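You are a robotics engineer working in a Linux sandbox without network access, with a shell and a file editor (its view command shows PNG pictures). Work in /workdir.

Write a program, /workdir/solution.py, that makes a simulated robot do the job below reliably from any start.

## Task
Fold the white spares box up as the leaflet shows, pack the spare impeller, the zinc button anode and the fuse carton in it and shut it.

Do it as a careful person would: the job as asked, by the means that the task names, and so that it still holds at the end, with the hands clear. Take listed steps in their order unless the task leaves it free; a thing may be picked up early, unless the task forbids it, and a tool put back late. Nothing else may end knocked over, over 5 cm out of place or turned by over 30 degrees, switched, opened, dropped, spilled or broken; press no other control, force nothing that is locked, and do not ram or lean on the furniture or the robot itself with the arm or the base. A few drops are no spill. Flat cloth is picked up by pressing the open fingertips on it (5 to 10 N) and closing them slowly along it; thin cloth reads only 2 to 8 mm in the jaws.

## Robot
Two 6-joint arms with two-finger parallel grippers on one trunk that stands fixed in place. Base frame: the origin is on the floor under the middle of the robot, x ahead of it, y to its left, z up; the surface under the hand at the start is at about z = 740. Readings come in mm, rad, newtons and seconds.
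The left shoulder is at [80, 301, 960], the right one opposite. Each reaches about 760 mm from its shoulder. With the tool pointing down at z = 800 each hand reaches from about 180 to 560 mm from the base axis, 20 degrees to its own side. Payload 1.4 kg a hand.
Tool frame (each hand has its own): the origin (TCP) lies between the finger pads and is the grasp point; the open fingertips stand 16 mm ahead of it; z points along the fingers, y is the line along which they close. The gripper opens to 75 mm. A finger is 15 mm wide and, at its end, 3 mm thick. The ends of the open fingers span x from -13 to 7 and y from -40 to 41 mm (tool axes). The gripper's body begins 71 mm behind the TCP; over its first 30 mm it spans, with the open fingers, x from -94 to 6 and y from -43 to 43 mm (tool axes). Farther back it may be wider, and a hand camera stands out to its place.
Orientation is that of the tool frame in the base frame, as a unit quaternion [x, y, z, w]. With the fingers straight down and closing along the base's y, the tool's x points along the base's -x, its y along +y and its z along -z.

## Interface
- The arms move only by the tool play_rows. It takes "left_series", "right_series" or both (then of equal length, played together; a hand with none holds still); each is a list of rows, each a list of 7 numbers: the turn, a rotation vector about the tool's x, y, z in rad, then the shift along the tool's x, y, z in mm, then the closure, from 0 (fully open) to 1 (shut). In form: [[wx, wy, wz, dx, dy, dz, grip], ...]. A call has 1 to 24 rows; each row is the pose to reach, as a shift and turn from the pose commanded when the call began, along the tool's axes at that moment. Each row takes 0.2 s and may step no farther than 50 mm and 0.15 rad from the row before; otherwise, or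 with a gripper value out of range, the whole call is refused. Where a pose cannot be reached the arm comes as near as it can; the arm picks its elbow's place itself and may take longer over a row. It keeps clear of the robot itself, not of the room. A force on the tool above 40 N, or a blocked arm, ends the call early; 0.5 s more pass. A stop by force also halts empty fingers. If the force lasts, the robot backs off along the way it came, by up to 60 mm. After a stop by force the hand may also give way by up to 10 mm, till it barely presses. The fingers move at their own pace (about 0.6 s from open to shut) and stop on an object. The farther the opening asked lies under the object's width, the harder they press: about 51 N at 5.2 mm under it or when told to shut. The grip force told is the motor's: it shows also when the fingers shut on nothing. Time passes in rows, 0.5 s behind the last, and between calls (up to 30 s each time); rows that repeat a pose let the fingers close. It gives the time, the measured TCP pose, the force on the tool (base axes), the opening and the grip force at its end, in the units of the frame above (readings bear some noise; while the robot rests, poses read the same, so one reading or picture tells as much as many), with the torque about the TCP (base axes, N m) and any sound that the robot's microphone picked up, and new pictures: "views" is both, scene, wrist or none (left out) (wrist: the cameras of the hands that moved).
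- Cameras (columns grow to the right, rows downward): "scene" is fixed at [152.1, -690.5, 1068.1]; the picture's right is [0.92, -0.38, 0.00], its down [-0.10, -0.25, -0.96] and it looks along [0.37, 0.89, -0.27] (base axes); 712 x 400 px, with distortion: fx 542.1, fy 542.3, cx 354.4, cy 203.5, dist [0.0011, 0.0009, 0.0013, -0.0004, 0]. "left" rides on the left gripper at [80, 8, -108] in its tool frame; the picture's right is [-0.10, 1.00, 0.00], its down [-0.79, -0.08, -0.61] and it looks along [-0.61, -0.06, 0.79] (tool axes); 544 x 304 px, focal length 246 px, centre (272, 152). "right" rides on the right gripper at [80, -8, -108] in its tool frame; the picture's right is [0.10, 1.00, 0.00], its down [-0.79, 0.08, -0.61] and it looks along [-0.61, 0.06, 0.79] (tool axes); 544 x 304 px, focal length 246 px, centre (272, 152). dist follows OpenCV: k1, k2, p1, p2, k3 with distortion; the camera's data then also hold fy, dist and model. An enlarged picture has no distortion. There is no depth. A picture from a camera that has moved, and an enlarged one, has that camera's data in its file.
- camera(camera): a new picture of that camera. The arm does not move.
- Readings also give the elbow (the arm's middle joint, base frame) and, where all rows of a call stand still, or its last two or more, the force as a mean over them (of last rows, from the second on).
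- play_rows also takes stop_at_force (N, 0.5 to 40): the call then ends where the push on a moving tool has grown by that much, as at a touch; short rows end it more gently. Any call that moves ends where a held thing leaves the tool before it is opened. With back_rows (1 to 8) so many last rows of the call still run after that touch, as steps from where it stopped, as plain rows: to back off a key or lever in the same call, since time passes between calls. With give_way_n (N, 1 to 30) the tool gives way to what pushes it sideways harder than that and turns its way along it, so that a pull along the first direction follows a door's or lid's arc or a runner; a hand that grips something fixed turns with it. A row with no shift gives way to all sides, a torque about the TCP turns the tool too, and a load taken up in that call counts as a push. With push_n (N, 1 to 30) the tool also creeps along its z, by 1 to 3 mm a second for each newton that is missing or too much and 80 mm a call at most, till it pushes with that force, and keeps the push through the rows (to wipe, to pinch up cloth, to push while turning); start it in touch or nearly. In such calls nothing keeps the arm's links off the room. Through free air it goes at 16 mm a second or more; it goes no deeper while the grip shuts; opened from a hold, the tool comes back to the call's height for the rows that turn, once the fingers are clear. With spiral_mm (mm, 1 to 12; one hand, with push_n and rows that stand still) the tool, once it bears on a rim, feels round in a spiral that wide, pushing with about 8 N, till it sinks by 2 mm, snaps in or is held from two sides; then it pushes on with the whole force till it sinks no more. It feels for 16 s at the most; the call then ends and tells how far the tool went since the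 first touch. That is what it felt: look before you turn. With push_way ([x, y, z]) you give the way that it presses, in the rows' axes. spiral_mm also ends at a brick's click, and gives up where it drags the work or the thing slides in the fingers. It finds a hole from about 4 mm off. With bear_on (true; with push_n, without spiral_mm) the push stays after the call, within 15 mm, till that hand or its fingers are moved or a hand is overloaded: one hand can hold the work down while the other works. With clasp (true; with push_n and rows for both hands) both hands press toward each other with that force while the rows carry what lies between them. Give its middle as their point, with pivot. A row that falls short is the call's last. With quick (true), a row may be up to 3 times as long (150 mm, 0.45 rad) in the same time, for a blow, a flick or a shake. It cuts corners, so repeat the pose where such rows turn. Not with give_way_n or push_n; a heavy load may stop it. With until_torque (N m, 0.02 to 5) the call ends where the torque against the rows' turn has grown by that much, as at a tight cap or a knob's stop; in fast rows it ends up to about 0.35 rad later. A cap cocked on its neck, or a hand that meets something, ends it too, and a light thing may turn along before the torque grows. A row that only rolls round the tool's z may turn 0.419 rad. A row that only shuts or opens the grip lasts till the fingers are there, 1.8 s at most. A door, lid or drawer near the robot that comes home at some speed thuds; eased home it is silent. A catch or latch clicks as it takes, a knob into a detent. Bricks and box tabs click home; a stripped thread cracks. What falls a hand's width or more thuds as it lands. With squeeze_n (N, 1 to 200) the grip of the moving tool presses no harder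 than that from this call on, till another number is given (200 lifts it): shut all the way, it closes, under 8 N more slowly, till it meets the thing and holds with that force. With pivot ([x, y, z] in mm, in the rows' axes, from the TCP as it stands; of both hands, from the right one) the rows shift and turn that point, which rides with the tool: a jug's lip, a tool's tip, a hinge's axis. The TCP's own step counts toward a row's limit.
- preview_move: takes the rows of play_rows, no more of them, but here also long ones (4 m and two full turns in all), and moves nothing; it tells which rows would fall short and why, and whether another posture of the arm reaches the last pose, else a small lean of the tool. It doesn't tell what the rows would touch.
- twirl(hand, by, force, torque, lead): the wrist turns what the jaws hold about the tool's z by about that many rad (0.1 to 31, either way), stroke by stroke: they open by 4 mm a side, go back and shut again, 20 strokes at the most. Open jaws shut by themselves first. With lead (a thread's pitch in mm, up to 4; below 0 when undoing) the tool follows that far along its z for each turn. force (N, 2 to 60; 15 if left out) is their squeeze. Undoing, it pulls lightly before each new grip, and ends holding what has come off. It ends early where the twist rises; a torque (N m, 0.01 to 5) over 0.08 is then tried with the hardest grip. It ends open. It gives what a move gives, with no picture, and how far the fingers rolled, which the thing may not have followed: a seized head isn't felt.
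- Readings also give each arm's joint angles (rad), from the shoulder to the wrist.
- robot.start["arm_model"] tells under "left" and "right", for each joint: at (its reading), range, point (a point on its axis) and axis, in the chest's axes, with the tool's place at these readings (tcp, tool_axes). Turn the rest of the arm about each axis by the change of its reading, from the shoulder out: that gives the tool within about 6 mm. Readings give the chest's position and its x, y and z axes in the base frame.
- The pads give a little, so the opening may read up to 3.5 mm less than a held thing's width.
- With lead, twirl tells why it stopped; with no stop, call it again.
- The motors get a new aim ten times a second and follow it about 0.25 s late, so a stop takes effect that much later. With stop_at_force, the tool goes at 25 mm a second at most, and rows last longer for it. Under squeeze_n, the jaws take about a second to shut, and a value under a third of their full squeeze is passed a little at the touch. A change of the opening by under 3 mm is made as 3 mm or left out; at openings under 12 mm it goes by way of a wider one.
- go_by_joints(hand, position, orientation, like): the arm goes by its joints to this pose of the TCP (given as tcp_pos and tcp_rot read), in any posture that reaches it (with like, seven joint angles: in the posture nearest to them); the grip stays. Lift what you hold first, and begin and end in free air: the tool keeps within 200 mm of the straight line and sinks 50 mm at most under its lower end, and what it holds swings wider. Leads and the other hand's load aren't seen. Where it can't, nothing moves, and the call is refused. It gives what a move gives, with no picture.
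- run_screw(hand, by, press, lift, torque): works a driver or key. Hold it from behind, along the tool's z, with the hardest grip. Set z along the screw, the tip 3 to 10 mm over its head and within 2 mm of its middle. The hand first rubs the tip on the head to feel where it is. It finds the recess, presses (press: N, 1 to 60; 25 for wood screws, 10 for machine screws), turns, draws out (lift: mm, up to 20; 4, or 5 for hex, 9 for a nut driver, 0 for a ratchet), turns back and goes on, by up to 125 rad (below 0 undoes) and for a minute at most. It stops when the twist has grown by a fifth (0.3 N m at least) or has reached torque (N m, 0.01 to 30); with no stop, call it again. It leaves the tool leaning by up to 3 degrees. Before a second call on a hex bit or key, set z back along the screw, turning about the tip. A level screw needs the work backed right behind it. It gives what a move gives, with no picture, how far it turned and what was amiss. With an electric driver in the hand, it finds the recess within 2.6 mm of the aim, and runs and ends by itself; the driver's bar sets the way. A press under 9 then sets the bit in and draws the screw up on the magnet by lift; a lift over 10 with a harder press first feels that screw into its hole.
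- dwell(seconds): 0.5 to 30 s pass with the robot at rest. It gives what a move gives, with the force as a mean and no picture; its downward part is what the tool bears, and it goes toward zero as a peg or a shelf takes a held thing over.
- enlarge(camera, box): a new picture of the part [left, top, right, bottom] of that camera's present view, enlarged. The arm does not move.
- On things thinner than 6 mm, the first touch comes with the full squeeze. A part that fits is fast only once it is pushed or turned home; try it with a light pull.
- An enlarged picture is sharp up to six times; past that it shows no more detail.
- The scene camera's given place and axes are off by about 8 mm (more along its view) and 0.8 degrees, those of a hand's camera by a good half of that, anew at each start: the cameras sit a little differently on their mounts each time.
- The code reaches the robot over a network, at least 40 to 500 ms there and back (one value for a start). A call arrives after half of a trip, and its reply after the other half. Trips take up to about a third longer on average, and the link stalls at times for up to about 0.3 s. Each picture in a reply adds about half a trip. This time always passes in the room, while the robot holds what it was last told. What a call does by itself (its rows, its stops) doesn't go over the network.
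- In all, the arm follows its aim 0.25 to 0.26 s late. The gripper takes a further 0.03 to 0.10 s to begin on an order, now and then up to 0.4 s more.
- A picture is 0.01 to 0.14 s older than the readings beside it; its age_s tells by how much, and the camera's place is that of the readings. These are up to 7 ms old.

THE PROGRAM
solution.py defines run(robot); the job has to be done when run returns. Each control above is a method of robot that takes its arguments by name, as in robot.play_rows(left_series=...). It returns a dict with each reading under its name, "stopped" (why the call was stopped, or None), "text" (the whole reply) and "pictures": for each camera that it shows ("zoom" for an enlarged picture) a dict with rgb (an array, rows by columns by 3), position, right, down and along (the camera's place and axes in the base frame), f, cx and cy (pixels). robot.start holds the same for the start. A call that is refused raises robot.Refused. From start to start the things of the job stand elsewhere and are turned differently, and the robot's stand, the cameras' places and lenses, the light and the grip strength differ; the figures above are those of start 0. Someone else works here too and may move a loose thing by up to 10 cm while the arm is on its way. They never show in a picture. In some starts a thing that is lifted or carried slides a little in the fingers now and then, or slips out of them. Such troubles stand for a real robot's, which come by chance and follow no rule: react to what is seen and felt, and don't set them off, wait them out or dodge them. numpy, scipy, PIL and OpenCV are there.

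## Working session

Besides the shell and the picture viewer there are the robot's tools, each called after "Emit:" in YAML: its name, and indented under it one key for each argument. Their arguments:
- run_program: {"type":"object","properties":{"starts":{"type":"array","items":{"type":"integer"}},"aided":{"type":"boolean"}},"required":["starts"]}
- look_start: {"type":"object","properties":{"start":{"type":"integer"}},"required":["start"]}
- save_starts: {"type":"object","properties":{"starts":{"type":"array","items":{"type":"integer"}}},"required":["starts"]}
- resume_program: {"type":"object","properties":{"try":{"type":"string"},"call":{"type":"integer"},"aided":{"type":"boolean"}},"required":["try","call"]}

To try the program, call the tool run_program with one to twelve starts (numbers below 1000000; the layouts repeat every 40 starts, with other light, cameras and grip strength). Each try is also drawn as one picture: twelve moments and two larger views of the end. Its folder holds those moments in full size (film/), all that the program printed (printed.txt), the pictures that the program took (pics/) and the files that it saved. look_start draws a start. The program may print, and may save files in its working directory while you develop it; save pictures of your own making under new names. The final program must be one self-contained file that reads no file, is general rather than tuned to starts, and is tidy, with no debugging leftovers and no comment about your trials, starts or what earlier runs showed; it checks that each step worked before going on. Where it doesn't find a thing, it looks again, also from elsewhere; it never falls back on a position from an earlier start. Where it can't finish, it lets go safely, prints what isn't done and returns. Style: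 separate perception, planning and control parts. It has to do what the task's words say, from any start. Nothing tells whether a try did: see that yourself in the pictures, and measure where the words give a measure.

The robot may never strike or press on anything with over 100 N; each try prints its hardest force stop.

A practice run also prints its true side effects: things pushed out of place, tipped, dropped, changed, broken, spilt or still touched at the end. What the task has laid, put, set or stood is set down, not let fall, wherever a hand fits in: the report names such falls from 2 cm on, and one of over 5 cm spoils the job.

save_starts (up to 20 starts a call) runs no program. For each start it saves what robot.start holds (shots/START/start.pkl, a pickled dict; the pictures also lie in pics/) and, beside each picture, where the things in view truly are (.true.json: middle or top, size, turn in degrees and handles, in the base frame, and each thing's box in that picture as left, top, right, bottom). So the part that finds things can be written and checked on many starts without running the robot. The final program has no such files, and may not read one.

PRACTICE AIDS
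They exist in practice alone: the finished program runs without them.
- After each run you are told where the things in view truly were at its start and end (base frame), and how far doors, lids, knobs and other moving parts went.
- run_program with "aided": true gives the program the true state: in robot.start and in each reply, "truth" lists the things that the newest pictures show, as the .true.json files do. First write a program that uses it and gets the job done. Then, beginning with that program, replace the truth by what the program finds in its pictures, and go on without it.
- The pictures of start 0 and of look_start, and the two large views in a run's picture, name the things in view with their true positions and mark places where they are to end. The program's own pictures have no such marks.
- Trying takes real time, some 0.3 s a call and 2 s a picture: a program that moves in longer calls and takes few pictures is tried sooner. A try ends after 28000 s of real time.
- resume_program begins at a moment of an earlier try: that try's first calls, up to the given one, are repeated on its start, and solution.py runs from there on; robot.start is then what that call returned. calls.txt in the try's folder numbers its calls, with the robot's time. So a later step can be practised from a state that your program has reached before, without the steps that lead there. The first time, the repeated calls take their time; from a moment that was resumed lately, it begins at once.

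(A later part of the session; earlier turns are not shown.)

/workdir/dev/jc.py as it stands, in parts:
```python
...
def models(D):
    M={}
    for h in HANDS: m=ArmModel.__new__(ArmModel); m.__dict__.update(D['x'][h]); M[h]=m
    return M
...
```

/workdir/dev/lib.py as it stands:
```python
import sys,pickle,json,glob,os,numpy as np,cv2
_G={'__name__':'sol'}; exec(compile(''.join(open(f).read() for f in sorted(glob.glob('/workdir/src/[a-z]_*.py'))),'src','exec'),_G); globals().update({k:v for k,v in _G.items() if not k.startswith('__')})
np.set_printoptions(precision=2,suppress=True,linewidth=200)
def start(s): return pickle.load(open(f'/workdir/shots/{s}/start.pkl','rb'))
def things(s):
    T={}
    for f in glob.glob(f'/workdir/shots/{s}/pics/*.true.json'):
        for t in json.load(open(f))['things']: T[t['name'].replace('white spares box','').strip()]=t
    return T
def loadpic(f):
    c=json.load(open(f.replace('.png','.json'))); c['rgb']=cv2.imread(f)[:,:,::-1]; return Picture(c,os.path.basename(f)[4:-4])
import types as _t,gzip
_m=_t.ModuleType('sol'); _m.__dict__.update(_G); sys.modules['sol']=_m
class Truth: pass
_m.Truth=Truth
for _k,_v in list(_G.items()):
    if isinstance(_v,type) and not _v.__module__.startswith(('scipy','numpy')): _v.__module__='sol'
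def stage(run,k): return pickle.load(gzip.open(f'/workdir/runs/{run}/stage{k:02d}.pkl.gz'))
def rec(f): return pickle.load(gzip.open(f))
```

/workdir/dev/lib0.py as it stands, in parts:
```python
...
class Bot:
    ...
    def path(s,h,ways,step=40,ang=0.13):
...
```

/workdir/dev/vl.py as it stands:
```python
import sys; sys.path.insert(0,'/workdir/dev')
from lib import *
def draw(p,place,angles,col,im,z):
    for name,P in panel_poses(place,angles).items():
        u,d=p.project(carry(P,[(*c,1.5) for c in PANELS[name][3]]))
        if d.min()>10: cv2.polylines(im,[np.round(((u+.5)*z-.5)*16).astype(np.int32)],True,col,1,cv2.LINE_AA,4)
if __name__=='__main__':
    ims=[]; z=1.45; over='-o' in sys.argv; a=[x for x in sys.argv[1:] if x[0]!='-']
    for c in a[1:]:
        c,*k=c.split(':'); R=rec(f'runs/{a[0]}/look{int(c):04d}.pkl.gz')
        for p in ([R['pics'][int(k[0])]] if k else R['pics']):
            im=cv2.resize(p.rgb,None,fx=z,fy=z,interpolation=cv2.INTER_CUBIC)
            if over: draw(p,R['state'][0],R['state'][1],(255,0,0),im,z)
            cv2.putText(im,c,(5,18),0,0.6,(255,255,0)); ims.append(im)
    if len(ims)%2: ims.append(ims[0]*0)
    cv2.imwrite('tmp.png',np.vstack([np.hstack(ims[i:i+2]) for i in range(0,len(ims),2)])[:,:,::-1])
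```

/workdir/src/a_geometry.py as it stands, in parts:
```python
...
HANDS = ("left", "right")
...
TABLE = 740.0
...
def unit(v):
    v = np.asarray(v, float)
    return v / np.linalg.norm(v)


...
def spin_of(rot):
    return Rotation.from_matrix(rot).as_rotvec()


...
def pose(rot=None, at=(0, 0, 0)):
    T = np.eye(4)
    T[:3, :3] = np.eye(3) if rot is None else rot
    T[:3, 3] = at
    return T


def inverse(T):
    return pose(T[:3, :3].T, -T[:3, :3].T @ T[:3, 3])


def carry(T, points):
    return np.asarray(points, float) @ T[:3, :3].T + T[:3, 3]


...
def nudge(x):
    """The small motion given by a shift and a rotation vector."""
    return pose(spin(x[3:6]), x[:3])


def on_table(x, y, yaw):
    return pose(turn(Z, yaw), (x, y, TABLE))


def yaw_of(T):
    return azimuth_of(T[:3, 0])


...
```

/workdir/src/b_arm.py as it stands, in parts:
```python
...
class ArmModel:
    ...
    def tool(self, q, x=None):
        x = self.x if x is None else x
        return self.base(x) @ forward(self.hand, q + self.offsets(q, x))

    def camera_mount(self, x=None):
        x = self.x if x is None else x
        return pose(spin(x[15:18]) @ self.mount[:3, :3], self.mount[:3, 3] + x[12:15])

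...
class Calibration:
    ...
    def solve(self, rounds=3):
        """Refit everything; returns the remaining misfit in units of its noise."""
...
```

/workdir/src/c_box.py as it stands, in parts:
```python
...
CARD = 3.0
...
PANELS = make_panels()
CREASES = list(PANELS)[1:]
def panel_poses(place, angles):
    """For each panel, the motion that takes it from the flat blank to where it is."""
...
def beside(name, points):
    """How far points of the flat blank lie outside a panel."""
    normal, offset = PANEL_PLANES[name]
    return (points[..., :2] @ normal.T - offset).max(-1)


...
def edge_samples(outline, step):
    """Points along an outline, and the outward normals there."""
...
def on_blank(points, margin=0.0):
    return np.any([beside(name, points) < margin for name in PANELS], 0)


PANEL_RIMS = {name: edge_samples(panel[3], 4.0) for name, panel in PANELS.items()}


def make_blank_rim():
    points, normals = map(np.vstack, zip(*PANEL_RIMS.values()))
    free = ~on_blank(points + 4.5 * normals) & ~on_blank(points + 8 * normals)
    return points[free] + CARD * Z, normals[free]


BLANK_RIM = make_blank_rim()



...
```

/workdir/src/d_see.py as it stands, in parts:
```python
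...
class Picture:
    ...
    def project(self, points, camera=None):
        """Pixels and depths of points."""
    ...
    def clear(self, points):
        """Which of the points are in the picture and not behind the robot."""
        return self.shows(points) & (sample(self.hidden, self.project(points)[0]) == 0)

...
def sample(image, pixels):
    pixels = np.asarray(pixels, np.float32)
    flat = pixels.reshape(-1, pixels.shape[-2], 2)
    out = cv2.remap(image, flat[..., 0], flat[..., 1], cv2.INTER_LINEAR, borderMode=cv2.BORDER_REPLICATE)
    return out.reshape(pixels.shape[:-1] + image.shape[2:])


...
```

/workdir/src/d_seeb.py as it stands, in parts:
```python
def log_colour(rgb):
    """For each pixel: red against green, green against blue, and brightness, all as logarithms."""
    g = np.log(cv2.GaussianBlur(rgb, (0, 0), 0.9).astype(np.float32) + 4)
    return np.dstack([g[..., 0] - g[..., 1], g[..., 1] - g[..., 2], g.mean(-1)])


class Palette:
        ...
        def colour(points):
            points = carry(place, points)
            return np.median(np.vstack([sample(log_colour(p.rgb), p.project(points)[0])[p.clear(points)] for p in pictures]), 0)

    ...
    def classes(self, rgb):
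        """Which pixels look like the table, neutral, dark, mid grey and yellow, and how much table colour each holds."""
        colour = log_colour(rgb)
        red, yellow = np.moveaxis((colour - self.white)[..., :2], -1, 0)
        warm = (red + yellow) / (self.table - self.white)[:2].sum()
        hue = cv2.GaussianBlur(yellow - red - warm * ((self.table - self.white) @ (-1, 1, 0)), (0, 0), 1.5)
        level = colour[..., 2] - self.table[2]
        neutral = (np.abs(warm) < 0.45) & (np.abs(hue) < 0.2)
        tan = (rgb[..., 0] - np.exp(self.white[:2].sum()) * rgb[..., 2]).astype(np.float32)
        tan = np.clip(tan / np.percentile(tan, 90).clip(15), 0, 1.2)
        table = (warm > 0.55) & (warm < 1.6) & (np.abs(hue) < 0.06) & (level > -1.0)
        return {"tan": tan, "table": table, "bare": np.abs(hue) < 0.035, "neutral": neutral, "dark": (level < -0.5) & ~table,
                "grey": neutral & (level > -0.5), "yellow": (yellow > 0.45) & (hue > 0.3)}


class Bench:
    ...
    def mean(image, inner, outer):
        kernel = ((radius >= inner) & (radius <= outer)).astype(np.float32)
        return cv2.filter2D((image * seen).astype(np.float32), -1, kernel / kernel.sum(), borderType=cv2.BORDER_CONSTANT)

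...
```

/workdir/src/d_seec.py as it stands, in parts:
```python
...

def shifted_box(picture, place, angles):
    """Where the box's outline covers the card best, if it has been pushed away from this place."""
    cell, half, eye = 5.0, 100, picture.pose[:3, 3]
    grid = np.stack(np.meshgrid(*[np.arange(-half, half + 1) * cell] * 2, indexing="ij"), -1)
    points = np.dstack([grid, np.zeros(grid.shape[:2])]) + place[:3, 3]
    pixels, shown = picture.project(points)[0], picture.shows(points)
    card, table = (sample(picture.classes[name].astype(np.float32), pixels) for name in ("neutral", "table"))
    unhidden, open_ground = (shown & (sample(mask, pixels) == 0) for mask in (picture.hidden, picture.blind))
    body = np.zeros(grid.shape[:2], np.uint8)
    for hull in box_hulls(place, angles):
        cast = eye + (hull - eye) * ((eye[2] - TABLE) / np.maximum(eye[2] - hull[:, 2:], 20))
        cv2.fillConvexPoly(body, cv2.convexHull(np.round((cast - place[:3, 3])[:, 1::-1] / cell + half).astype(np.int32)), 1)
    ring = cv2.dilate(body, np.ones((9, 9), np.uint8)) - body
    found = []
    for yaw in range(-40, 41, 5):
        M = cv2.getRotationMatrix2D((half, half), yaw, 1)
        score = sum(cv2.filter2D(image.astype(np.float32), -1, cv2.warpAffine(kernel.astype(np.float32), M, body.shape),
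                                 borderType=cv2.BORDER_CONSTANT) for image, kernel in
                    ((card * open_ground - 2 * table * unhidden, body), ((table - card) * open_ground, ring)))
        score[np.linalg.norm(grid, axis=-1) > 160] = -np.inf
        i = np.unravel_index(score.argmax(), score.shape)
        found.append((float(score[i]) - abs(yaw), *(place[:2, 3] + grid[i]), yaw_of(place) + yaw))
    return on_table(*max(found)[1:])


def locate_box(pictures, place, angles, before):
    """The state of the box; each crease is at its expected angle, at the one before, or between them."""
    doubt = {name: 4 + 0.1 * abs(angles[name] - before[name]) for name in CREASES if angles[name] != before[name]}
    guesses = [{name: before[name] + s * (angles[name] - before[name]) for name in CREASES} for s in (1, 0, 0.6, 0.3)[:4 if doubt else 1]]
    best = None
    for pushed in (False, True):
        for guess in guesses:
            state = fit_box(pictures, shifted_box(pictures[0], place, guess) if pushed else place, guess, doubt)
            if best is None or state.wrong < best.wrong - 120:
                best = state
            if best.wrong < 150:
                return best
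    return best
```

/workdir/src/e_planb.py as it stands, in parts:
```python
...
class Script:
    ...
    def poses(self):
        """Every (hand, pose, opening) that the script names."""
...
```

View /workdir/tmp.png

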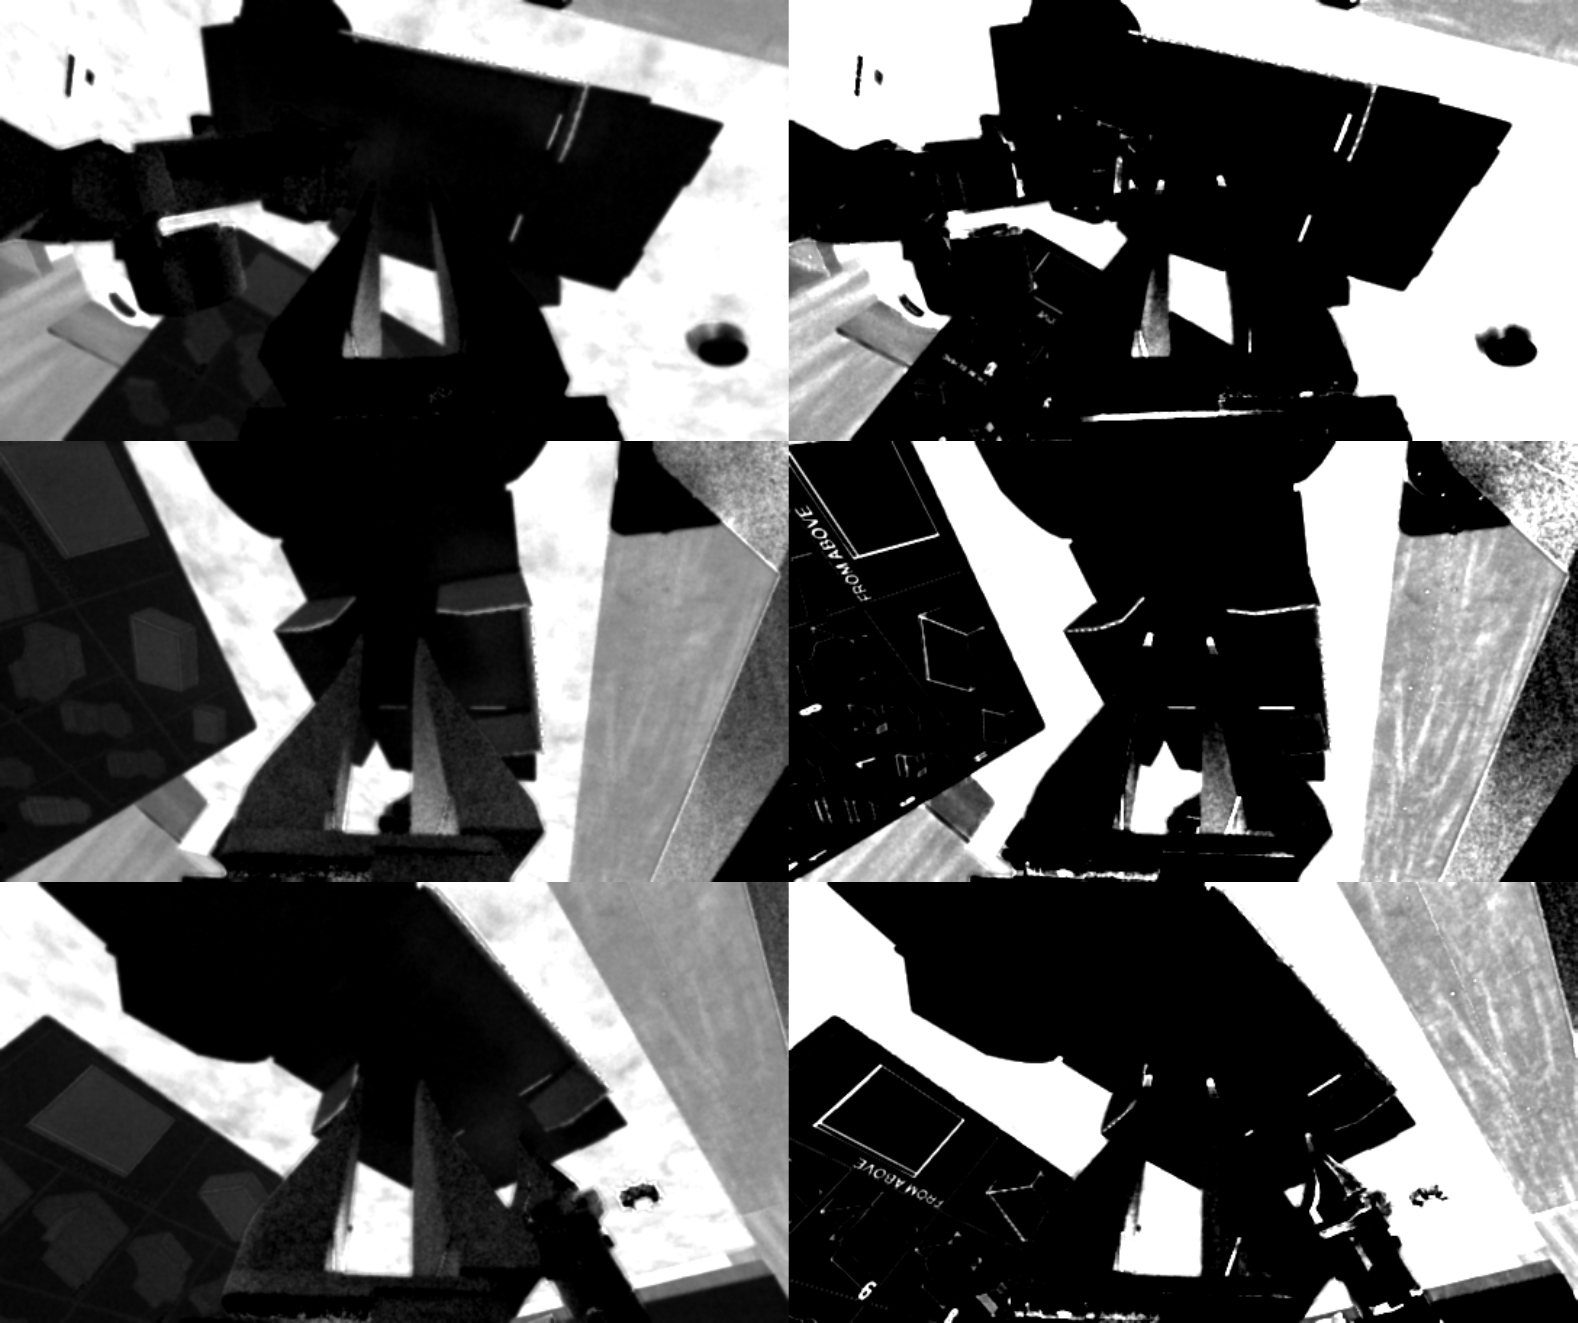

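```bash
cd /workdir && cp -r src old/src_054 && python3 - <<'EOF'
p='src/d_seeb.py'; s=open(p).read()
s=s.replace('''        """Which pixels look like the table, neutral, dark, mid grey and yellow, and how much table colour each holds."""''','''        """Which pixels look like the table, neutral, dark, mid grey and yellow, and how much like table or cut card."""''')
s=s.replace('''        tan = (rgb[..., 0] - np.exp(self.white[:2].sum()) * rgb[..., 2]).astype(np.float32)
        tan = np.clip(tan / np.percentile(tan, 90).clip(15), 0, 1.2)
''','''        streak = cv2.morphologyEx(colour[..., 2], cv2.MORPH_BLACKHAT, np.ones((7, 7), np.uint8))
        brown = np.clip((warm + streak - 0.22) / 0.5, 0, 1).astype(np.float32)
''').replace('{"tan": tan,','{"brown": brown,').replace('(0, 0), 0.9).astype(np.float32) + 4)','(0, 0), 0.8).astype(np.float32) + 4)')
open(p,'w').write(s)

p='src/c_box.py'; s=open(p).read()
s=s.replace('''PANEL_RIMS = {name: edge_samples(panel[3], 4.0) for name, panel in PANELS.items()}


def make_blank_rim():
    points, normals = map(np.vstack, zip(*PANEL_RIMS.values()))
''','''def make_blank_rim():
    points, normals = map(np.vstack, zip(*(edge_samples(panel[3], 4.0) for panel in PANELS.values())))
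''')
s=s.replace('''BLANK_RIM = make_blank_rim()

''','''def make_edges():
    """Short pieces of the panels' edge faces, and the two slots: (panel, four corners, normal, whether it is cut)."""
    pieces = [(0, [(s * x, y, CARD) for x, y in ((36.5, -72), (69.5, -72), (69.5, -67.7), (36.5, -67.7))], Z, True) for s in (1, -1)]
    for k, panel in enumerate(PANELS.values()):
        outline = np.array([(*corner, 0) for corner in panel[3]])
        for a, b in zip(outline, np.roll(outline, -1, 0)):
            stops, normal = np.linspace(a, b, 2 + int(np.linalg.norm(b - a) / 13)), np.cross(unit(b - a), Z)
            pieces += [(k, [p, q, q + CARD * Z, p + CARD * Z], normal, not on_blank((p + q) / 2 + normal)) for p, q in zip(stops, stops[1:])]
    return Edges(*map(np.array, zip(*pieces)))


Edges = collections.namedtuple("Edges", "panel corners normal cut")
BLANK_RIM, EDGES = make_blank_rim(), make_edges()
''')
open(p,'w').write(s)

p='src/d_seec.py'; s=open(p).read()
shifted=s[s.index('def shifted_box'):s.index('def locate_box')]
s='''

class BoxShape:
    """The box at a place and with these creases, as a camera would see it."""

    FACES = [np.array([[(*corner, z) for corner in panel[3]] for z in (0, CARD)]) for panel in PANELS.values()]

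    def __init__(self, place, angles):
        self.place, self.angles = place, angles
        self.poses = np.array(list(panel_poses(place, angles).values()))
        P = self.poses[EDGES.panel]
        self.corners = EDGES.corners @ P[:, :3, :3].transpose(0, 2, 1) + P[:, None, :3, 3]
        self.normals, self.middles = np.einsum("nij,nj->ni", P[:, :3, :3], EDGES.normal), self.corners.mean(1)

    def changed(self, names, steps):
        """The shape after steps in x, y, yaw and the named creases."""
        place = on_table(*(np.r_[self.place[:2, 3], yaw_of(self.place)] + steps[:3]))
        return BoxShape(place, {**self.angles, **{name: self.angles[name] + float(step) for name, step in zip(names, steps[3:])}})

    def in_sight(self, eye):
        """Which pieces of edge no panel hides from the eye."""
        points, seen = np.vstack([self.middles + 0.8 * self.normals, eye]), np.ones(len(self.middles), bool)
        for name, P in zip(PANELS, self.poses):
            local = (points - P[:3, 3]) @ P[:3, :3] - CARD / 2 * Z
            way = local[-1] - local[:-1]
            part = -local[:-1, 2] / (way[:, 2] + 1e-9)
            seen &= (part < 0.003) | (part > 1) | (beside(name, local[:-1] + part[:, None] * way) > 0)
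        return seen

    def drawn(self, picture, fine=3):
        """For each pixel, the parts of it that show what is behind the box, and cut edges."""
        def corners(points):
            return np.round(16 * ((np.clip(picture.project(points)[0], -2000, 2000) + 0.5) * fine - 0.5)).astype(np.int32)

        eye, image = picture.pose[:3, 3], np.full((*picture.size[::-1] * fine, 2), (255, 0), np.uint8)
        for faces, P in zip(self.FACES, self.poses):
            for face in corners(carry(P, faces)):
                cv2.fillPoly(image, [face], (0, 0), shift=4)
        shown = EDGES.cut & (((eye - self.middles) * self.normals).sum(1) > 0) & self.in_sight(eye)
        for quad in corners(self.corners[shown]):
            cv2.fillConvexPoly(image, quad, (0, 255), shift=4)
        image = cv2.resize(image, tuple(picture.size), interpolation=cv2.INTER_AREA).astype(np.float32) / 255
        return image[..., 0], image[..., 1]

    def expected(self, picture, behind, fine=3):
        """How brown each pixel should be."""
        rest, cut = self.drawn(picture, fine)
        return rest * behind + cut * np.maximum(0.75, cv2.dilate(rest * behind, np.ones((5, 5), np.uint8)))

    def knowledge(self, picture, others):
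        """How sharply a picture would tell this shape from each of the others (an information matrix)."""
        edges = cv2.morphologyEx(self.expected(picture, 1 - picture.blind, 1), cv2.MORPH_GRADIENT, np.ones((5, 5), np.uint8))
        pixels = picture.project(self.middles)[0]
        good = picture.clear(self.middles) & self.in_sight(picture.pose[:3, 3]) & (sample(edges, pixels) > 0.5)
        along = np.diff(picture.project(self.corners[:, :2])[0], axis=1)[:, 0]
        across = along[:, ::-1] * (1, -1) / np.sqrt(np.linalg.norm(along, axis=1, keepdims=True) + 1e-6)
        J = np.array([((picture.project(other.middles)[0] - pixels) * across).sum(1)[good] for other in others])
        return J @ J.T / 25


class BoxFit:
    """Fits the box's place and creases to pictures, by drawing it and comparing."""

    def __init__(self, pictures, shape):
        self.pictures, self.first, self.shape = pictures, shape, shape
        self.behind = [np.where(p.blind > 0, p.classes["brown"], 1) for p in pictures]

    def differences(self, shape, blur):
        skip, parts = max(1, int(blur)), []
        for picture, behind in zip(self.pictures, self.behind):
            difference = (shape.expected(picture, behind, 3 if blur < 3 else 1) - picture.classes["brown"]) * (picture.hidden == 0)
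            parts.append(skip * cv2.GaussianBlur(difference, (0, 0), blur)[::skip, ::skip].ravel())
        return np.concatenate(parts)

    def cost(self, shape, blur=2.0):
        return float(np.square(self.differences(shape, blur)).sum())

    def refine(self, doubt, blurs):
        """Gauss-Newton steps on ever sharper pictures; doubt tells how unsure each free crease is."""
        names, spread = list(doubt), np.r_[25, 25, 8, list(doubt.values())]
        for blur in blurs:
            steps = np.r_[0.5, 0.5, 0.15, [0.7] * len(names)] * blur
            r = self.differences(self.shape, blur)
            J = np.array([self.differences(self.shape.changed(names, step), blur) - self.differences(self.shape.changed(names, -step), blur)
                          for step in np.diag(steps)]) * (spread / steps / 2)[:, None]
            x = np.r_[0, 0, 0, [self.shape.angles[name] - self.first.angles[name] for name in names]] / spread
            weight = 0.28 * blur / max(1, blur / 2) ** 2
            self.shape = self.shape.changed(names, -spread * np.linalg.solve(weight * J @ J.T + np.eye(len(x)), weight * J @ r + x))

    def choose(self, options, blur):
        """Take on the best of these sets of creases; one far from what was expected has to fit clearly better."""
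        def rating(shape):
            away = max(abs(shape.angles[name] - self.first.angles[name]) for name in CREASES)
            return self.cost(shape, blur) * blur + min(away, 30.0)

        self.shape = min([self.shape] + [BoxShape(self.shape.place, {**self.shape.angles, **option}) for option in options], key=rating)

    def misfit(self):
        """How far (pixels) the edges in the pictures lie from the drawn ones, on average."""
        off = length = 0.0
        for picture, behind in zip(self.pictures, self.behind):
            expected = self.shape.expected(picture, 1.0 - picture.blind)
            edges = cv2.morphologyEx(expected, cv2.MORPH_GRADIENT, np.ones((3, 3), np.uint8)) * (cv2.dilate(picture.blind, np.ones((5, 5), np.uint8)) == 0)
            near = (cv2.dilate(edges, np.ones((15, 15), np.uint8)) > 0.5) & (picture.hidden == 0)
            difference = cv2.GaussianBlur(self.shape.expected(picture, behind) - picture.classes["brown"], (0, 0), 1)
            off, length = off + np.abs(difference)[near].sum(), length + edges.sum() / 2
        return (off + 300) / (length + 30)

    def evidence(self, angles):
        """How much worse the pictures would fit with these other creases."""
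        return self.cost(BoxShape(self.shape.place, {**self.shape.angles, **angles})) - self.cost(self.shape)


'''+shifted+'''def locate_box(pictures, place, angles, before):
    """Fit the box; a crease that has been worked may be at its expected angle, at the one before, or near them."""
    worked = [name for name in CREASES if angles[name] != before[name]]
    doubt = {name: 20.0 if name in worked else 3.0 for name in CREASES if name in worked or abs(angles[name]) > 3}
    fits = []
    for pushed in (False, True):
        fit = BoxFit(pictures, BoxShape(shifted_box(pictures[0], place, angles) if pushed else place, angles))
        if worked:
            fit.choose([{name: before[name] + s * (angles[name] - before[name]) for name in worked} for s in np.linspace(0, 0.8, 5)], 6)
        fit.refine({}, (9, 7, 5, 4, 3))
        for name in worked:
            low, high = sorted((angles[name], before[name]))
            fit.choose([{name: angle} for angle in np.arange(max(low - 20, -15), high + 25, 5.0)], 3)
        fit.refine(doubt, (3, 2, 1.5))
        fits.append(fit)
        if fit.misfit() < GOOD_FIT:
            break
    return min(fits, key=lambda fit: fit.cost(fit.shape))
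'''
s=s.replace('\n\nclass BoxShape','\n\nGOOD_FIT = 1.5  # pixels\n\n\nclass BoxShape',1)
open(p,'w').write(s)
EOF
cat > dev/tl.py <<'EOF'
import sys,time; sys.path.insert(0,'/workdir/dev')
from vl import *
def short(k): return k.replace(' ear','E').replace('front','f').replace('back','b').replace('side','s').replace('wing','w').replace('inner','in')
def prep(R):
    for p in R['pics']: p.classes=R['pal'][p.camera].classes(p.rgb)
    return R['pics']
if __name__=='__main__':
  a=[x for x in sys.argv[1:] if x[0]!='-']; ims=[]
  for f in ([f'runs/{a[0]}/look{int(c):04d}.pkl.gz' for c in a[1:]] or sorted(glob.glob(f'runs/{a[0]}/look*.gz'))):
    R=rec(f); pics=prep(R); t=time.time(); ang,bef=dict(R['angles']),dict(R['before'])
    if '-t' in sys.argv:   # true creases for what was not worked
        for k in CREASES:
            if ang[k]==bef[k]: ang[k]=bef[k]=R['ang'][k]
    fit=locate_box(pics,R['place'],ang,bef); S=fit.shape; D=inverse(R['B'])@S.place; w=[k for k in CREASES if ang[k]!=bef[k]]
    print(f[-11:-7],len(pics),f"mis {fit.misfit():.2f} err({D[0,3]:.1f},{D[1,3]:.1f},{yaw_of(D):.1f}) {time.time()-t:.1f}s",*[f"{short(k)}:{S.angles[k]:.0f}/{R['ang'][k]:.0f}"+(f"[{min(fit.evidence({k:S.angles[k]+d}) for d in(-15,15)):.0f}]" if k in w else '') for k in CREASES if k in w or abs(S.angles[k]-R['ang'][k])>3])
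    if '-v' in sys.argv:
        for p,b in zip(pics,fit.behind):
            im=p.rgb.copy(); draw(p,S.place,S.angles,(255,0,0),im,1); e=S.expected(p,b); ims.append(np.hstack([im,(np.dstack([e,p.classes['brown'],p.hidden*0.6+0.3*p.blind])*255).clip(0,255).astype(np.uint8)]))
  if ims: cv2.imwrite('tmp.png',np.vstack(ims)[:,:,::-1])
EOF
python3 dev/tl.py 054_start35 -t
```

```text
0091 1 mis 0.78 err(0.6,-2.2,-0.3) 0.4s
0105 1 mis 0.77 err(0.6,-2.3,-0.1) 0.3s
0143 1 mis 0.95 err(4.9,-0.6,-0.2) 0.3s
0160 1 mis 0.67 err(3.2,-2.8,-0.3) 0.6s s-:83/82[315] fE-:-1/-2[194]
0178 1 mis 0.71 err(2.6,-0.6,-0.1) 0.6s s+:54/80[195] fE+:-0/-1[12]
0186 1 mis 0.77 err(0.3,-2.6,-0.1) 0.5s
0196 1 mis 0.68 err(0.4,-1.6,-0.2) 0.7s s-:79/82[14] fE-:0/-2[41] bE-:0/-1[13]
0206 1 mis 1.16 err(5.2,-1.0,-0.1) 0.7s s+:75/80[-44] fE+:-3/-1[-1] bE+:-16/-1[-6]
0215 1 mis 0.99 err(0.8,-2.7,-0.3) 0.4s
0226 1 mis 2.12 err(0.0,-1.2,0.9) 1.2s fE-:88/-2[0]
0239 3 mis 0.92 err(-0.5,-0.3,-0.1) 1.2s
0248 3 mis 0.76 err(0.6,-0.0,0.1) 1.8s fE+:3/-1[166]
0255 1 mis 0.81 err(0.5,-1.3,0.1) 0.4s
0271 3 mis 0.80 err(2.2,-1.0,0.0) 1.7s fE+:86/87[207]
0280 1 mis 0.52 err(0.8,-0.6,0.3) 0.5s
0291 1 mis 0.59 err(1.6,-0.9,0.5) 0.7s bE-:86/87[-0]
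0302 1 mis 0.66 err(0.5,-1.3,0.2) 0.7s bE+:87/88[55]
0315 3 mis 0.74 err(2.6,-0.7,-0.0) 1.7s
0327 1 mis 0.58 err(3.9,0.8,-0.1) 0.7s f:6/0[798]
0345 3 mis 1.39 err(2.9,4.2,-0.2) 2.1s f:17/0[1277] fE+:81/87 bE-:91/87
0356 3 mis 1.72 err(-0.8,-7.7,-0.8) 3.7s
0368 1 mis 0.93 err(-0.5,0.2,-1.2) 0.8s f:38/0[0]
0388 3 mis 0.73 err(1.3,-0.8,0.1) 3.0s f:0/0[813] top:8/1[-21] in:27/-0[-31]
0396 1 mis 1.36 err(2.2,-2.1,-0.7) 0.6s fE+:91/87
0414 2 mis 0.79 err(0.2,-1.7,0.4) 2.0s f:1/0[319] top:106/1[4] in:64/23[-9]
0428 3 mis 0.72 err(3.1,-1.3,-0.1) 2.1s s-:77/82
```

```bash
cd /workdir && python3 dev/tl.py 054_start35 178 206 302 327 -t -v
```

```text
0178 1 mis 0.71 err(2.6,-0.6,-0.1) 0.6s s+:54/80[195] fE+:-0/-1[12]
0206 1 mis 1.16 err(5.2,-1.0,-0.1) 0.6s s+:75/80[-44] fE+:-3/-1[-1] bE+:-16/-1[-6]
0302 1 mis 0.66 err(0.5,-1.3,0.2) 0.7s bE+:87/88[55]
0327 1 mis 0.58 err(3.9,0.8,-0.1) 0.7s f:6/0[798]
```

View /workdir/tmp.png

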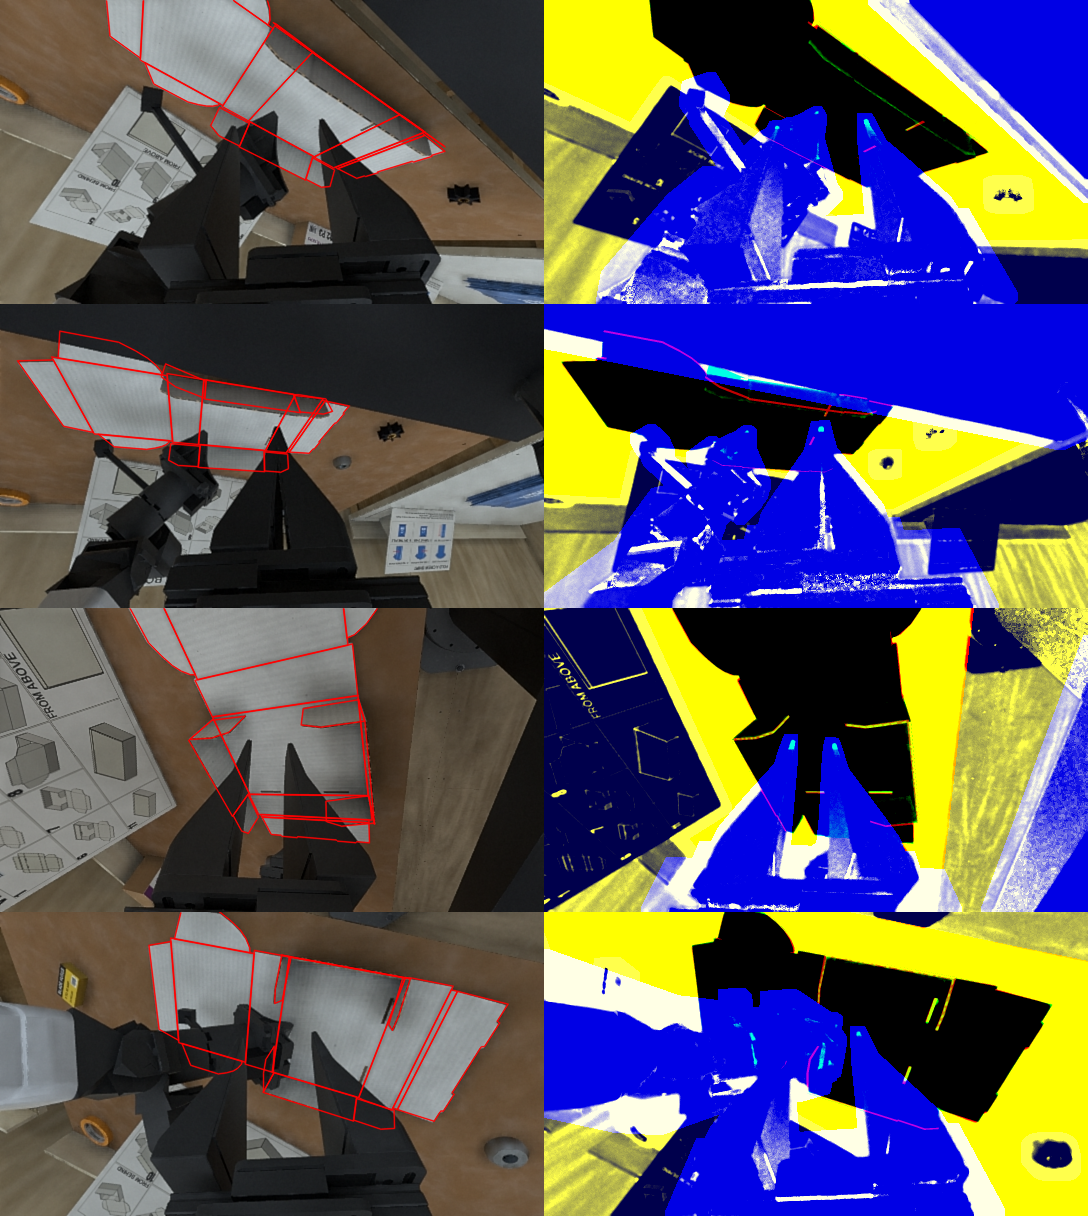

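```bash
cd /workdir && cat > dev/loo.py <<'EOF'
import sys,copy; sys.path.insert(0,'/workdir/dev')
from lib import *
j=stage(sys.argv[1],1)[0]; C=j.calibration
for h in HANDS:
    for i in range(len(C.sightings[h])):
        c=copy.deepcopy(C); q,cam,root,idx=c.sightings[h].pop(i); c.solve(2); m=c.models[h]
        P=m.tool(q)@m.camera_mount(); T=c.place(idx)@cam; D=P@inverse(T); ctr=c.place(idx)[:3,3]
        seen=carry(D,ctr); s=(TABLE-P[2,3])/(seen[2]-P[2,3]); hit=P[:3,3]+s*(seen-P[:3,3])
        print(h[0],np.degrees(q).round(),'cam',(P-T)[:3,3].round(1),'rot',np.degrees(spin_of(D[:3,:3])).round(2),'place err',(hit-ctr)[:2].round(1),'h',round(P[2,3]-TABLE))
for c in (143,160,196,206,327):
    R=rec(f'runs/{sys.argv[1]}/look{c:04d}.pkl.gz'); p=R['pics'][0]; print(c,np.degrees(p.joints).round(),p.pose[:3,3].round())
EOF
python3 dev/loo.py 054_start35
```

```text
l [-45.  35. 101.  19. -31. -79.] cam [-1.1 -1.   0.2] rot [-0.12  0.39 -0.14] place err [-2.7 -2.1] h 234
l [-35.  44.  86.  64. -23. -28.] cam [0.6 0.6 0.2] rot [-0.27  0.11  0.17] place err [ 0.3 -0.2] h 225
l [-31.  20. 107.  49.   8.  85.] cam [ 4.8 -0.6 -0.1] rot [0.4  0.51 0.15] place err [3.3 1.6] h 255
l [-39.  55.  55.  79.  -6.  84.] cam [ 0.1  0.  -1.2] rot [-0.35  0.3   0.02] place err [-0.9 -1.2] h 199
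l [-37.  44.  78.  73.  10. -16.] cam [2.  0.  0.9] rot [0.29 0.23 0.16] place err [1.3 1.3] h 228
l [-15.  28.  98.  66. -20.  -8.] cam [-2.5  0.1 -0.3] rot [-0.02 -0.24  0.28] place err [-0.6  0.3] h 266
l [-25.  34.  95.  47.   6.  65.] cam [ 2.6 -1.5  0.7] rot [ 0.45  0.14 -0.17] place err [1.6 1.3] h 210
l [-65.  47.  72.  54.  36.  39.] cam [2.8 0.5 1.5] rot [-0.06  0.07  0.08] place err [3.  0.5] h 242
l [-41.   6. 122.  44.  18.  48.] cam [ 0.2 -0.6  0.3] rot [ 0.5  -0.06  0.12] place err [0.4 3. ] h 266
l [-14.  52.  67.  74. -23. -74.] cam [ 1.  -0.1 -0.6] rot [0.27 0.38 0.19] place err [-0.4  0.9] h 245
l [-18.  45.  90.  56. -29. -18.] cam [-1.8 -1.   0.2] rot [-0.04 -0.19 -0.03] place err [-1.  -1.5] h 198
l [-35.  29. 105.  26. -19. -32.] cam [-1.  -0.1 -0.2] rot [ 0.09  0.25 -0.03] place err [-2.3  0.2] h 189
l [-48.  44.  76.  57.  -2.  39.] cam [ 1.3 -0.5 -0.5] rot [-0.2   0.12 -0.3 ] place err [ 0.5 -1.2] h 202
r [ 37.  44.  74.  71. -20. -47.] cam [ 0.5 -1.1  0.1] rot [-0.19  0.07  0.14] place err [-0.2 -2.6] h 261
r [23. 30. 99. 52.  2. 66.] cam [ 0.9  0.5 -0.1] rot [-0.23  0.2  -0.22] place err [ 0.5 -1. ] h 203
r [ 14.  26. 110.  63.  25.  73.] cam [0.2 0.4 0.2] rot [-0.1   0.05 -0.18] place err [ 0.5 -0.3] h 259
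r [ 61.  47.  75.  42. -30. -75.] cam [-5.3 -3.3  2.6] rot [ 0.4  -0.93  0.3 ] place err [-1.9 -1.7] h 243
r [ 56.  49.  66.  64. -12.   6.] cam [ 0.3 -0.2 -0.4] rot [-0.01 -0.07 -0.17] place err [ 0.7 -0.6] h 209
r [33. 54. 67. 78. 22. 45.] cam [ 0.1  0.5 -0.1] rot [ 0.12  0.02 -0.16] place err [0.3 0.8] h 236
r [ 43.  52.  58.  61.   0. -80.] cam [ 1.5 -0.2 -0.7] rot [ 0.15 -0.02  0.03] place err [1.8 0. ] h 214
r [23. 35. 95. 46. 36. 35.] cam [-1.3  1.   0.1] rot [ 0.02 -0.2  -0.32] place err [0.4 0.8] h 227
r [46. 33. 94. 29. 19. 74.] cam [-0.7  0.6  0.5] rot [0.04 0.26 0.14] place err [-1.8  1.1] h 226
r [23. 49. 69. 67. 27. 38.] cam [-0.2  0.9 -0.4] rot [0.06 0.14 0.02] place err [-0.8  0.9] h 244
r [ 35.  23. 115.  42. -20. -67.] cam [0.2 0.4 0.5] rot [-0.08 -0.11  0.25] place err [-0.6  0.3] h 227
r [ 59.  31. 102.  27. -19. -33.] cam [-0.8 -1.3 -0.8] rot [ 0.14 -0.01  0.06] place err [-1.1 -1.1] h 187
r [ 31.  65.  45.  80.  -5. -48.] cam [ 0.1 -0.2  0.2] rot [-0.09 -0.08  0.05] place err [ 0.2 -0.9] h 193
143 [-40. -12. 136.  28.  -8. -20.] [144. 161. 965.]
160 [-44.  -7. 121.  45.  -1.   6.] [ 184.  193. 1010.]
196 [ -71.   28.   85.   56.   28. -106.] [ 138. -159.  974.]
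206 [ -88.   14.   89.   86.   21. -111.] [ -14.  -59. 1038.]
327 [-36.  17.  87.  67. -19. -48.] [ 226.   45. 1103.]
```

```bash
cd /workdir && python3 - <<'EOF'
p='src/d_seeb.py'; s=open(p).read()
s=s.replace('''        streak = cv2.morphologyEx(colour[..., 2], cv2.MORPH_BLACKHAT, np.ones((7, 7), np.uint8))
        brown = np.clip((warm + streak - 0.22) / 0.5, 0, 1).astype(np.float32)
''','''        streak = cv2.morphologyEx(warm.clip(0) - 0.7 * level, cv2.MORPH_TOPHAT, np.ones((7, 7), np.uint8))
        brown = np.maximum((warm - 0.25) / 0.45, (streak - 0.1) / 0.4).clip(0, 1).astype(np.float32)
''')
open(p,'w').write(s)

p='src/d_seec.py'; s=open(p).read()
s=s.replace('''GOOD_FIT = 1.5  # pixels
''','''GOOD_FIT = 1.5  # pixels
CAMERA_DOUBT = np.r_[0.8, 0.8, 1.0, np.radians([0.25] * 3)]  # how far a calibrated camera's pose may be off


def nudged(picture, x):
    picture = copy.copy(picture)
    picture.pose = picture.pose @ nudge(x)
    return picture
''')
a=s.index('    def knowledge'); b=s.index('    def misfit')
s=s[:a]+'''    def knowledge(self, picture, others):
        """How sharply a picture would tell this shape from each of the others (an information matrix)."""
        edges = cv2.morphologyEx(self.expected(picture, 1 - picture.blind, 1), cv2.MORPH_GRADIENT, np.ones((5, 5), np.uint8))
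        pixels = picture.project(self.middles)[0]
        good = picture.clear(self.middles) & self.in_sight(picture.pose[:3, 3]) & (sample(edges, pixels) > 0.5)
        along = np.diff(picture.project(self.corners[:, :2])[0], axis=1)[:, 0]
        across = along[:, ::-1] * (1, -1) / np.sqrt(40 * np.linalg.norm(along, axis=1, keepdims=True) + 1e-6)
        moved = [picture.project(other.middles)[0] for other in others] + [nudged(picture, x).project(self.middles)[0] for x in np.diag(CAMERA_DOUBT)]
        J, n = ((np.array(moved) - pixels) * across).sum(-1)[:, good], len(others)
        H = J @ J.T
        return H[:n, :n] - H[:n, n:] @ np.linalg.solve(H[n:, n:] + np.eye(6), H[n:, :n])


class BoxFit:
    """Fits the box's place and creases to pictures, by drawing it and comparing."""

    def __init__(self, pictures, shape):
        self.pictures, self.first, self.shape = list(pictures), shape, shape
        self.behind = [np.where(p.blind > 0, p.classes["brown"], 1) for p in pictures]
        self.errors = np.zeros((len(pictures), 6))

    def difference(self, k, shape, blur, error=0):
        picture, skip = nudged(self.pictures[k], (self.errors[k] + error) * CAMERA_DOUBT), max(1, int(blur))
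        difference = (shape.expected(picture, self.behind[k], 3 if blur < 3 else 1) - picture.classes["brown"]) * (picture.hidden == 0)
        return skip * cv2.GaussianBlur(difference, (0, 0), blur)[::skip, ::skip].ravel()

    def cost(self, shape, blur=2.0):
        return sum(float(np.square(self.difference(k, shape, blur)).sum()) for k in range(len(self.pictures)))

    def refine(self, doubt, blurs):
        """Gauss-Newton steps on ever sharper pictures; doubt tells how unsure each free crease is."""
        names, spread, n = list(doubt), np.r_[25, 25, 8, list(doubt.values())], 3 + len(doubt)
        for blur in blurs:
            steps = np.r_[0.5, 0.5, 0.15, [0.7] * len(names)] * blur
            pairs = [(self.shape.changed(names, step), self.shape.changed(names, -step)) for step in np.diag(steps)]
            g = np.r_[np.r_[0, 0, 0, [self.shape.angles[name] - self.first.angles[name] for name in names]] / spread, self.errors.ravel()]
            H, weight = np.eye(len(g)), 0.2 * blur / max(1, blur / 2) ** 2
            for k in range(len(self.pictures)):
                J = [(self.difference(k, a, blur) - self.difference(k, b, blur)) * size for (a, b), size in zip(pairs, spread / steps / 2)]
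                J += [(self.difference(k, self.shape, blur, e) - self.difference(k, self.shape, blur, -e)) / 2 for e in np.eye(6 * (blur < 3))]
                J, own = np.array(J), np.r_[:n, n + 6 * k:len(J) + 6 * k]
                H[np.ix_(own, own)] += weight * J @ J.T
                g[own] += weight * J @ self.difference(k, self.shape, blur)
            x = -np.linalg.solve(H, g)
            self.shape, self.errors = self.shape.changed(names, spread * x[:n]), self.errors + x[n:].reshape(-1, 6)

    def choose(self, options, blur):
        """Take on the best of these sets of creases; one far from what was expected has to fit clearly better."""
        def rating(shape):
            away = max(abs(shape.angles[name] - self.first.angles[name]) for name in CREASES)
            return self.cost(shape, blur) * blur + min(away, 30.0)

        self.shape = min([self.shape] + [BoxShape(self.shape.place, {**self.shape.angles, **option}) for option in options], key=rating)

'''+s[b:]
s=s.replace('''        for picture, behind in zip(self.pictures, self.behind):
            expected = self.shape.expected(picture, 1.0 - picture.blind)
            edges = cv2.morphologyEx(expected, cv2.MORPH_GRADIENT, np.ones((3, 3), np.uint8)) * (cv2.dilate(picture.blind, np.ones((5, 5), np.uint8)) == 0)
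            near = (cv2.dilate(edges, np.ones((15, 15), np.uint8)) > 0.5) & (picture.hidden == 0)
            difference = cv2.GaussianBlur(self.shape.expected(picture, behind) - picture.classes["brown"], (0, 0), 1)
            off, length = off + np.abs(difference)[near].sum(), length + edges.sum() / 2
''','''        for k, picture in enumerate(self.pictures):
            edges = cv2.morphologyEx(self.shape.expected(picture, 1.0 - picture.blind), cv2.MORPH_GRADIENT, np.ones((3, 3), np.uint8))
            edges[cv2.dilate(picture.blind, np.ones((5, 5), np.uint8)) > 0] = 0
            near = cv2.dilate(edges, np.ones((15, 15), np.uint8)) > 0.5
            off, length = off + np.abs(self.difference(k, self.shape, 1))[near.ravel()].sum(), length + edges.sum() / 2
''')
s=s.replace("fit.refine(doubt, (3, 2, 1.5))","fit.refine(doubt, (3, 2, 2))")
s=s.replace("cut * np.maximum(0.75,","cut * np.maximum(0.7,")
open(p,'w').write(s)
EOF
python3 dev/tl.py 054_start35 -t;  python3 dev/tl.py 054_start35 178 271 302 -t -v >/dev/null
```

```text
0091 1 mis 0.64 err(0.9,-1.4,-0.3) 0.6s
0105 1 mis 0.69 err(-0.3,-1.6,0.1) 0.6s
0143 1 mis 0.65 err(3.6,0.1,-0.3) 0.6s
0160 1 mis 0.62 err(3.5,-1.8,-0.2) 0.8s s-:82/82[304] fE-:-1/-2[196]
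0178 1 mis 0.65 err(3.8,-0.5,-0.0) 0.8s s+:54/80[178] fE+:-1/-1[12]
0186 1 mis 0.81 err(0.9,-2.7,-0.1) 0.7s
0196 1 mis 0.66 err(2.2,-1.0,-0.1) 1.0s s-:82/82[16] fE-:-2/-2[42] bE-:-1/-1[16]
0206 1 mis 1.06 err(6.0,-1.7,-0.1) 0.9s s+:84/80[-14] fE+:-11/-1[-0] bE+:-13/-1[-1]
0215 1 mis 0.94 err(0.6,-2.3,-0.2) 0.7s
0226 1 mis 2.03 err(-1.3,-0.1,0.4) 1.9s fE-:88/-2[0]
0239 3 mis 0.64 err(-0.1,-0.5,-0.1) 2.1s
0248 3 mis 0.47 err(0.3,-0.7,-0.1) 2.8s fE+:1/-1[189]
0255 1 mis 0.82 err(0.3,-2.4,0.1) 0.7s
0271 3 mis 0.45 err(1.9,-1.0,-0.0) 2.5s fE+:88/87[202]
0280 1 mis 0.51 err(1.4,-0.4,0.3) 0.7s
0291 1 mis 0.54 err(2.6,-1.4,0.3) 0.9s bE-:86/87[0]
0302 1 mis 0.60 err(1.7,-1.0,0.1) 1.0s bE+:88/88[51]
0315 3 mis 0.46 err(2.7,-0.6,-0.1) 2.4s
0327 1 mis 0.59 err(4.5,0.1,-0.0) 1.0s f:6/0[796]
0345 3 mis 1.10 err(0.4,2.5,-0.3) 3.4s f:16/0[1552] fE+:81/87 s-:78/82
0356 3 mis 1.22 err(6.2,-3.1,-0.5) 2.5s s-:95/82
0368 1 mis 0.94 err(-1.1,0.5,-1.3) 0.9s f:38/0[0]
0388 3 mis 0.53 err(0.4,-1.4,-0.1) 3.7s f:-1/0[819] top:41/1[192] in:2/-0[135]
0396 1 mis 1.10 err(5.8,4.1,-0.5) 1.0s
0414 2 mis 0.75 err(0.1,-1.0,0.2) 2.9s f:3/0[318] top:107/1[36] in:86/23[0]
0428 3 mis 0.50 err(1.9,-1.6,0.0) 3.2s
```

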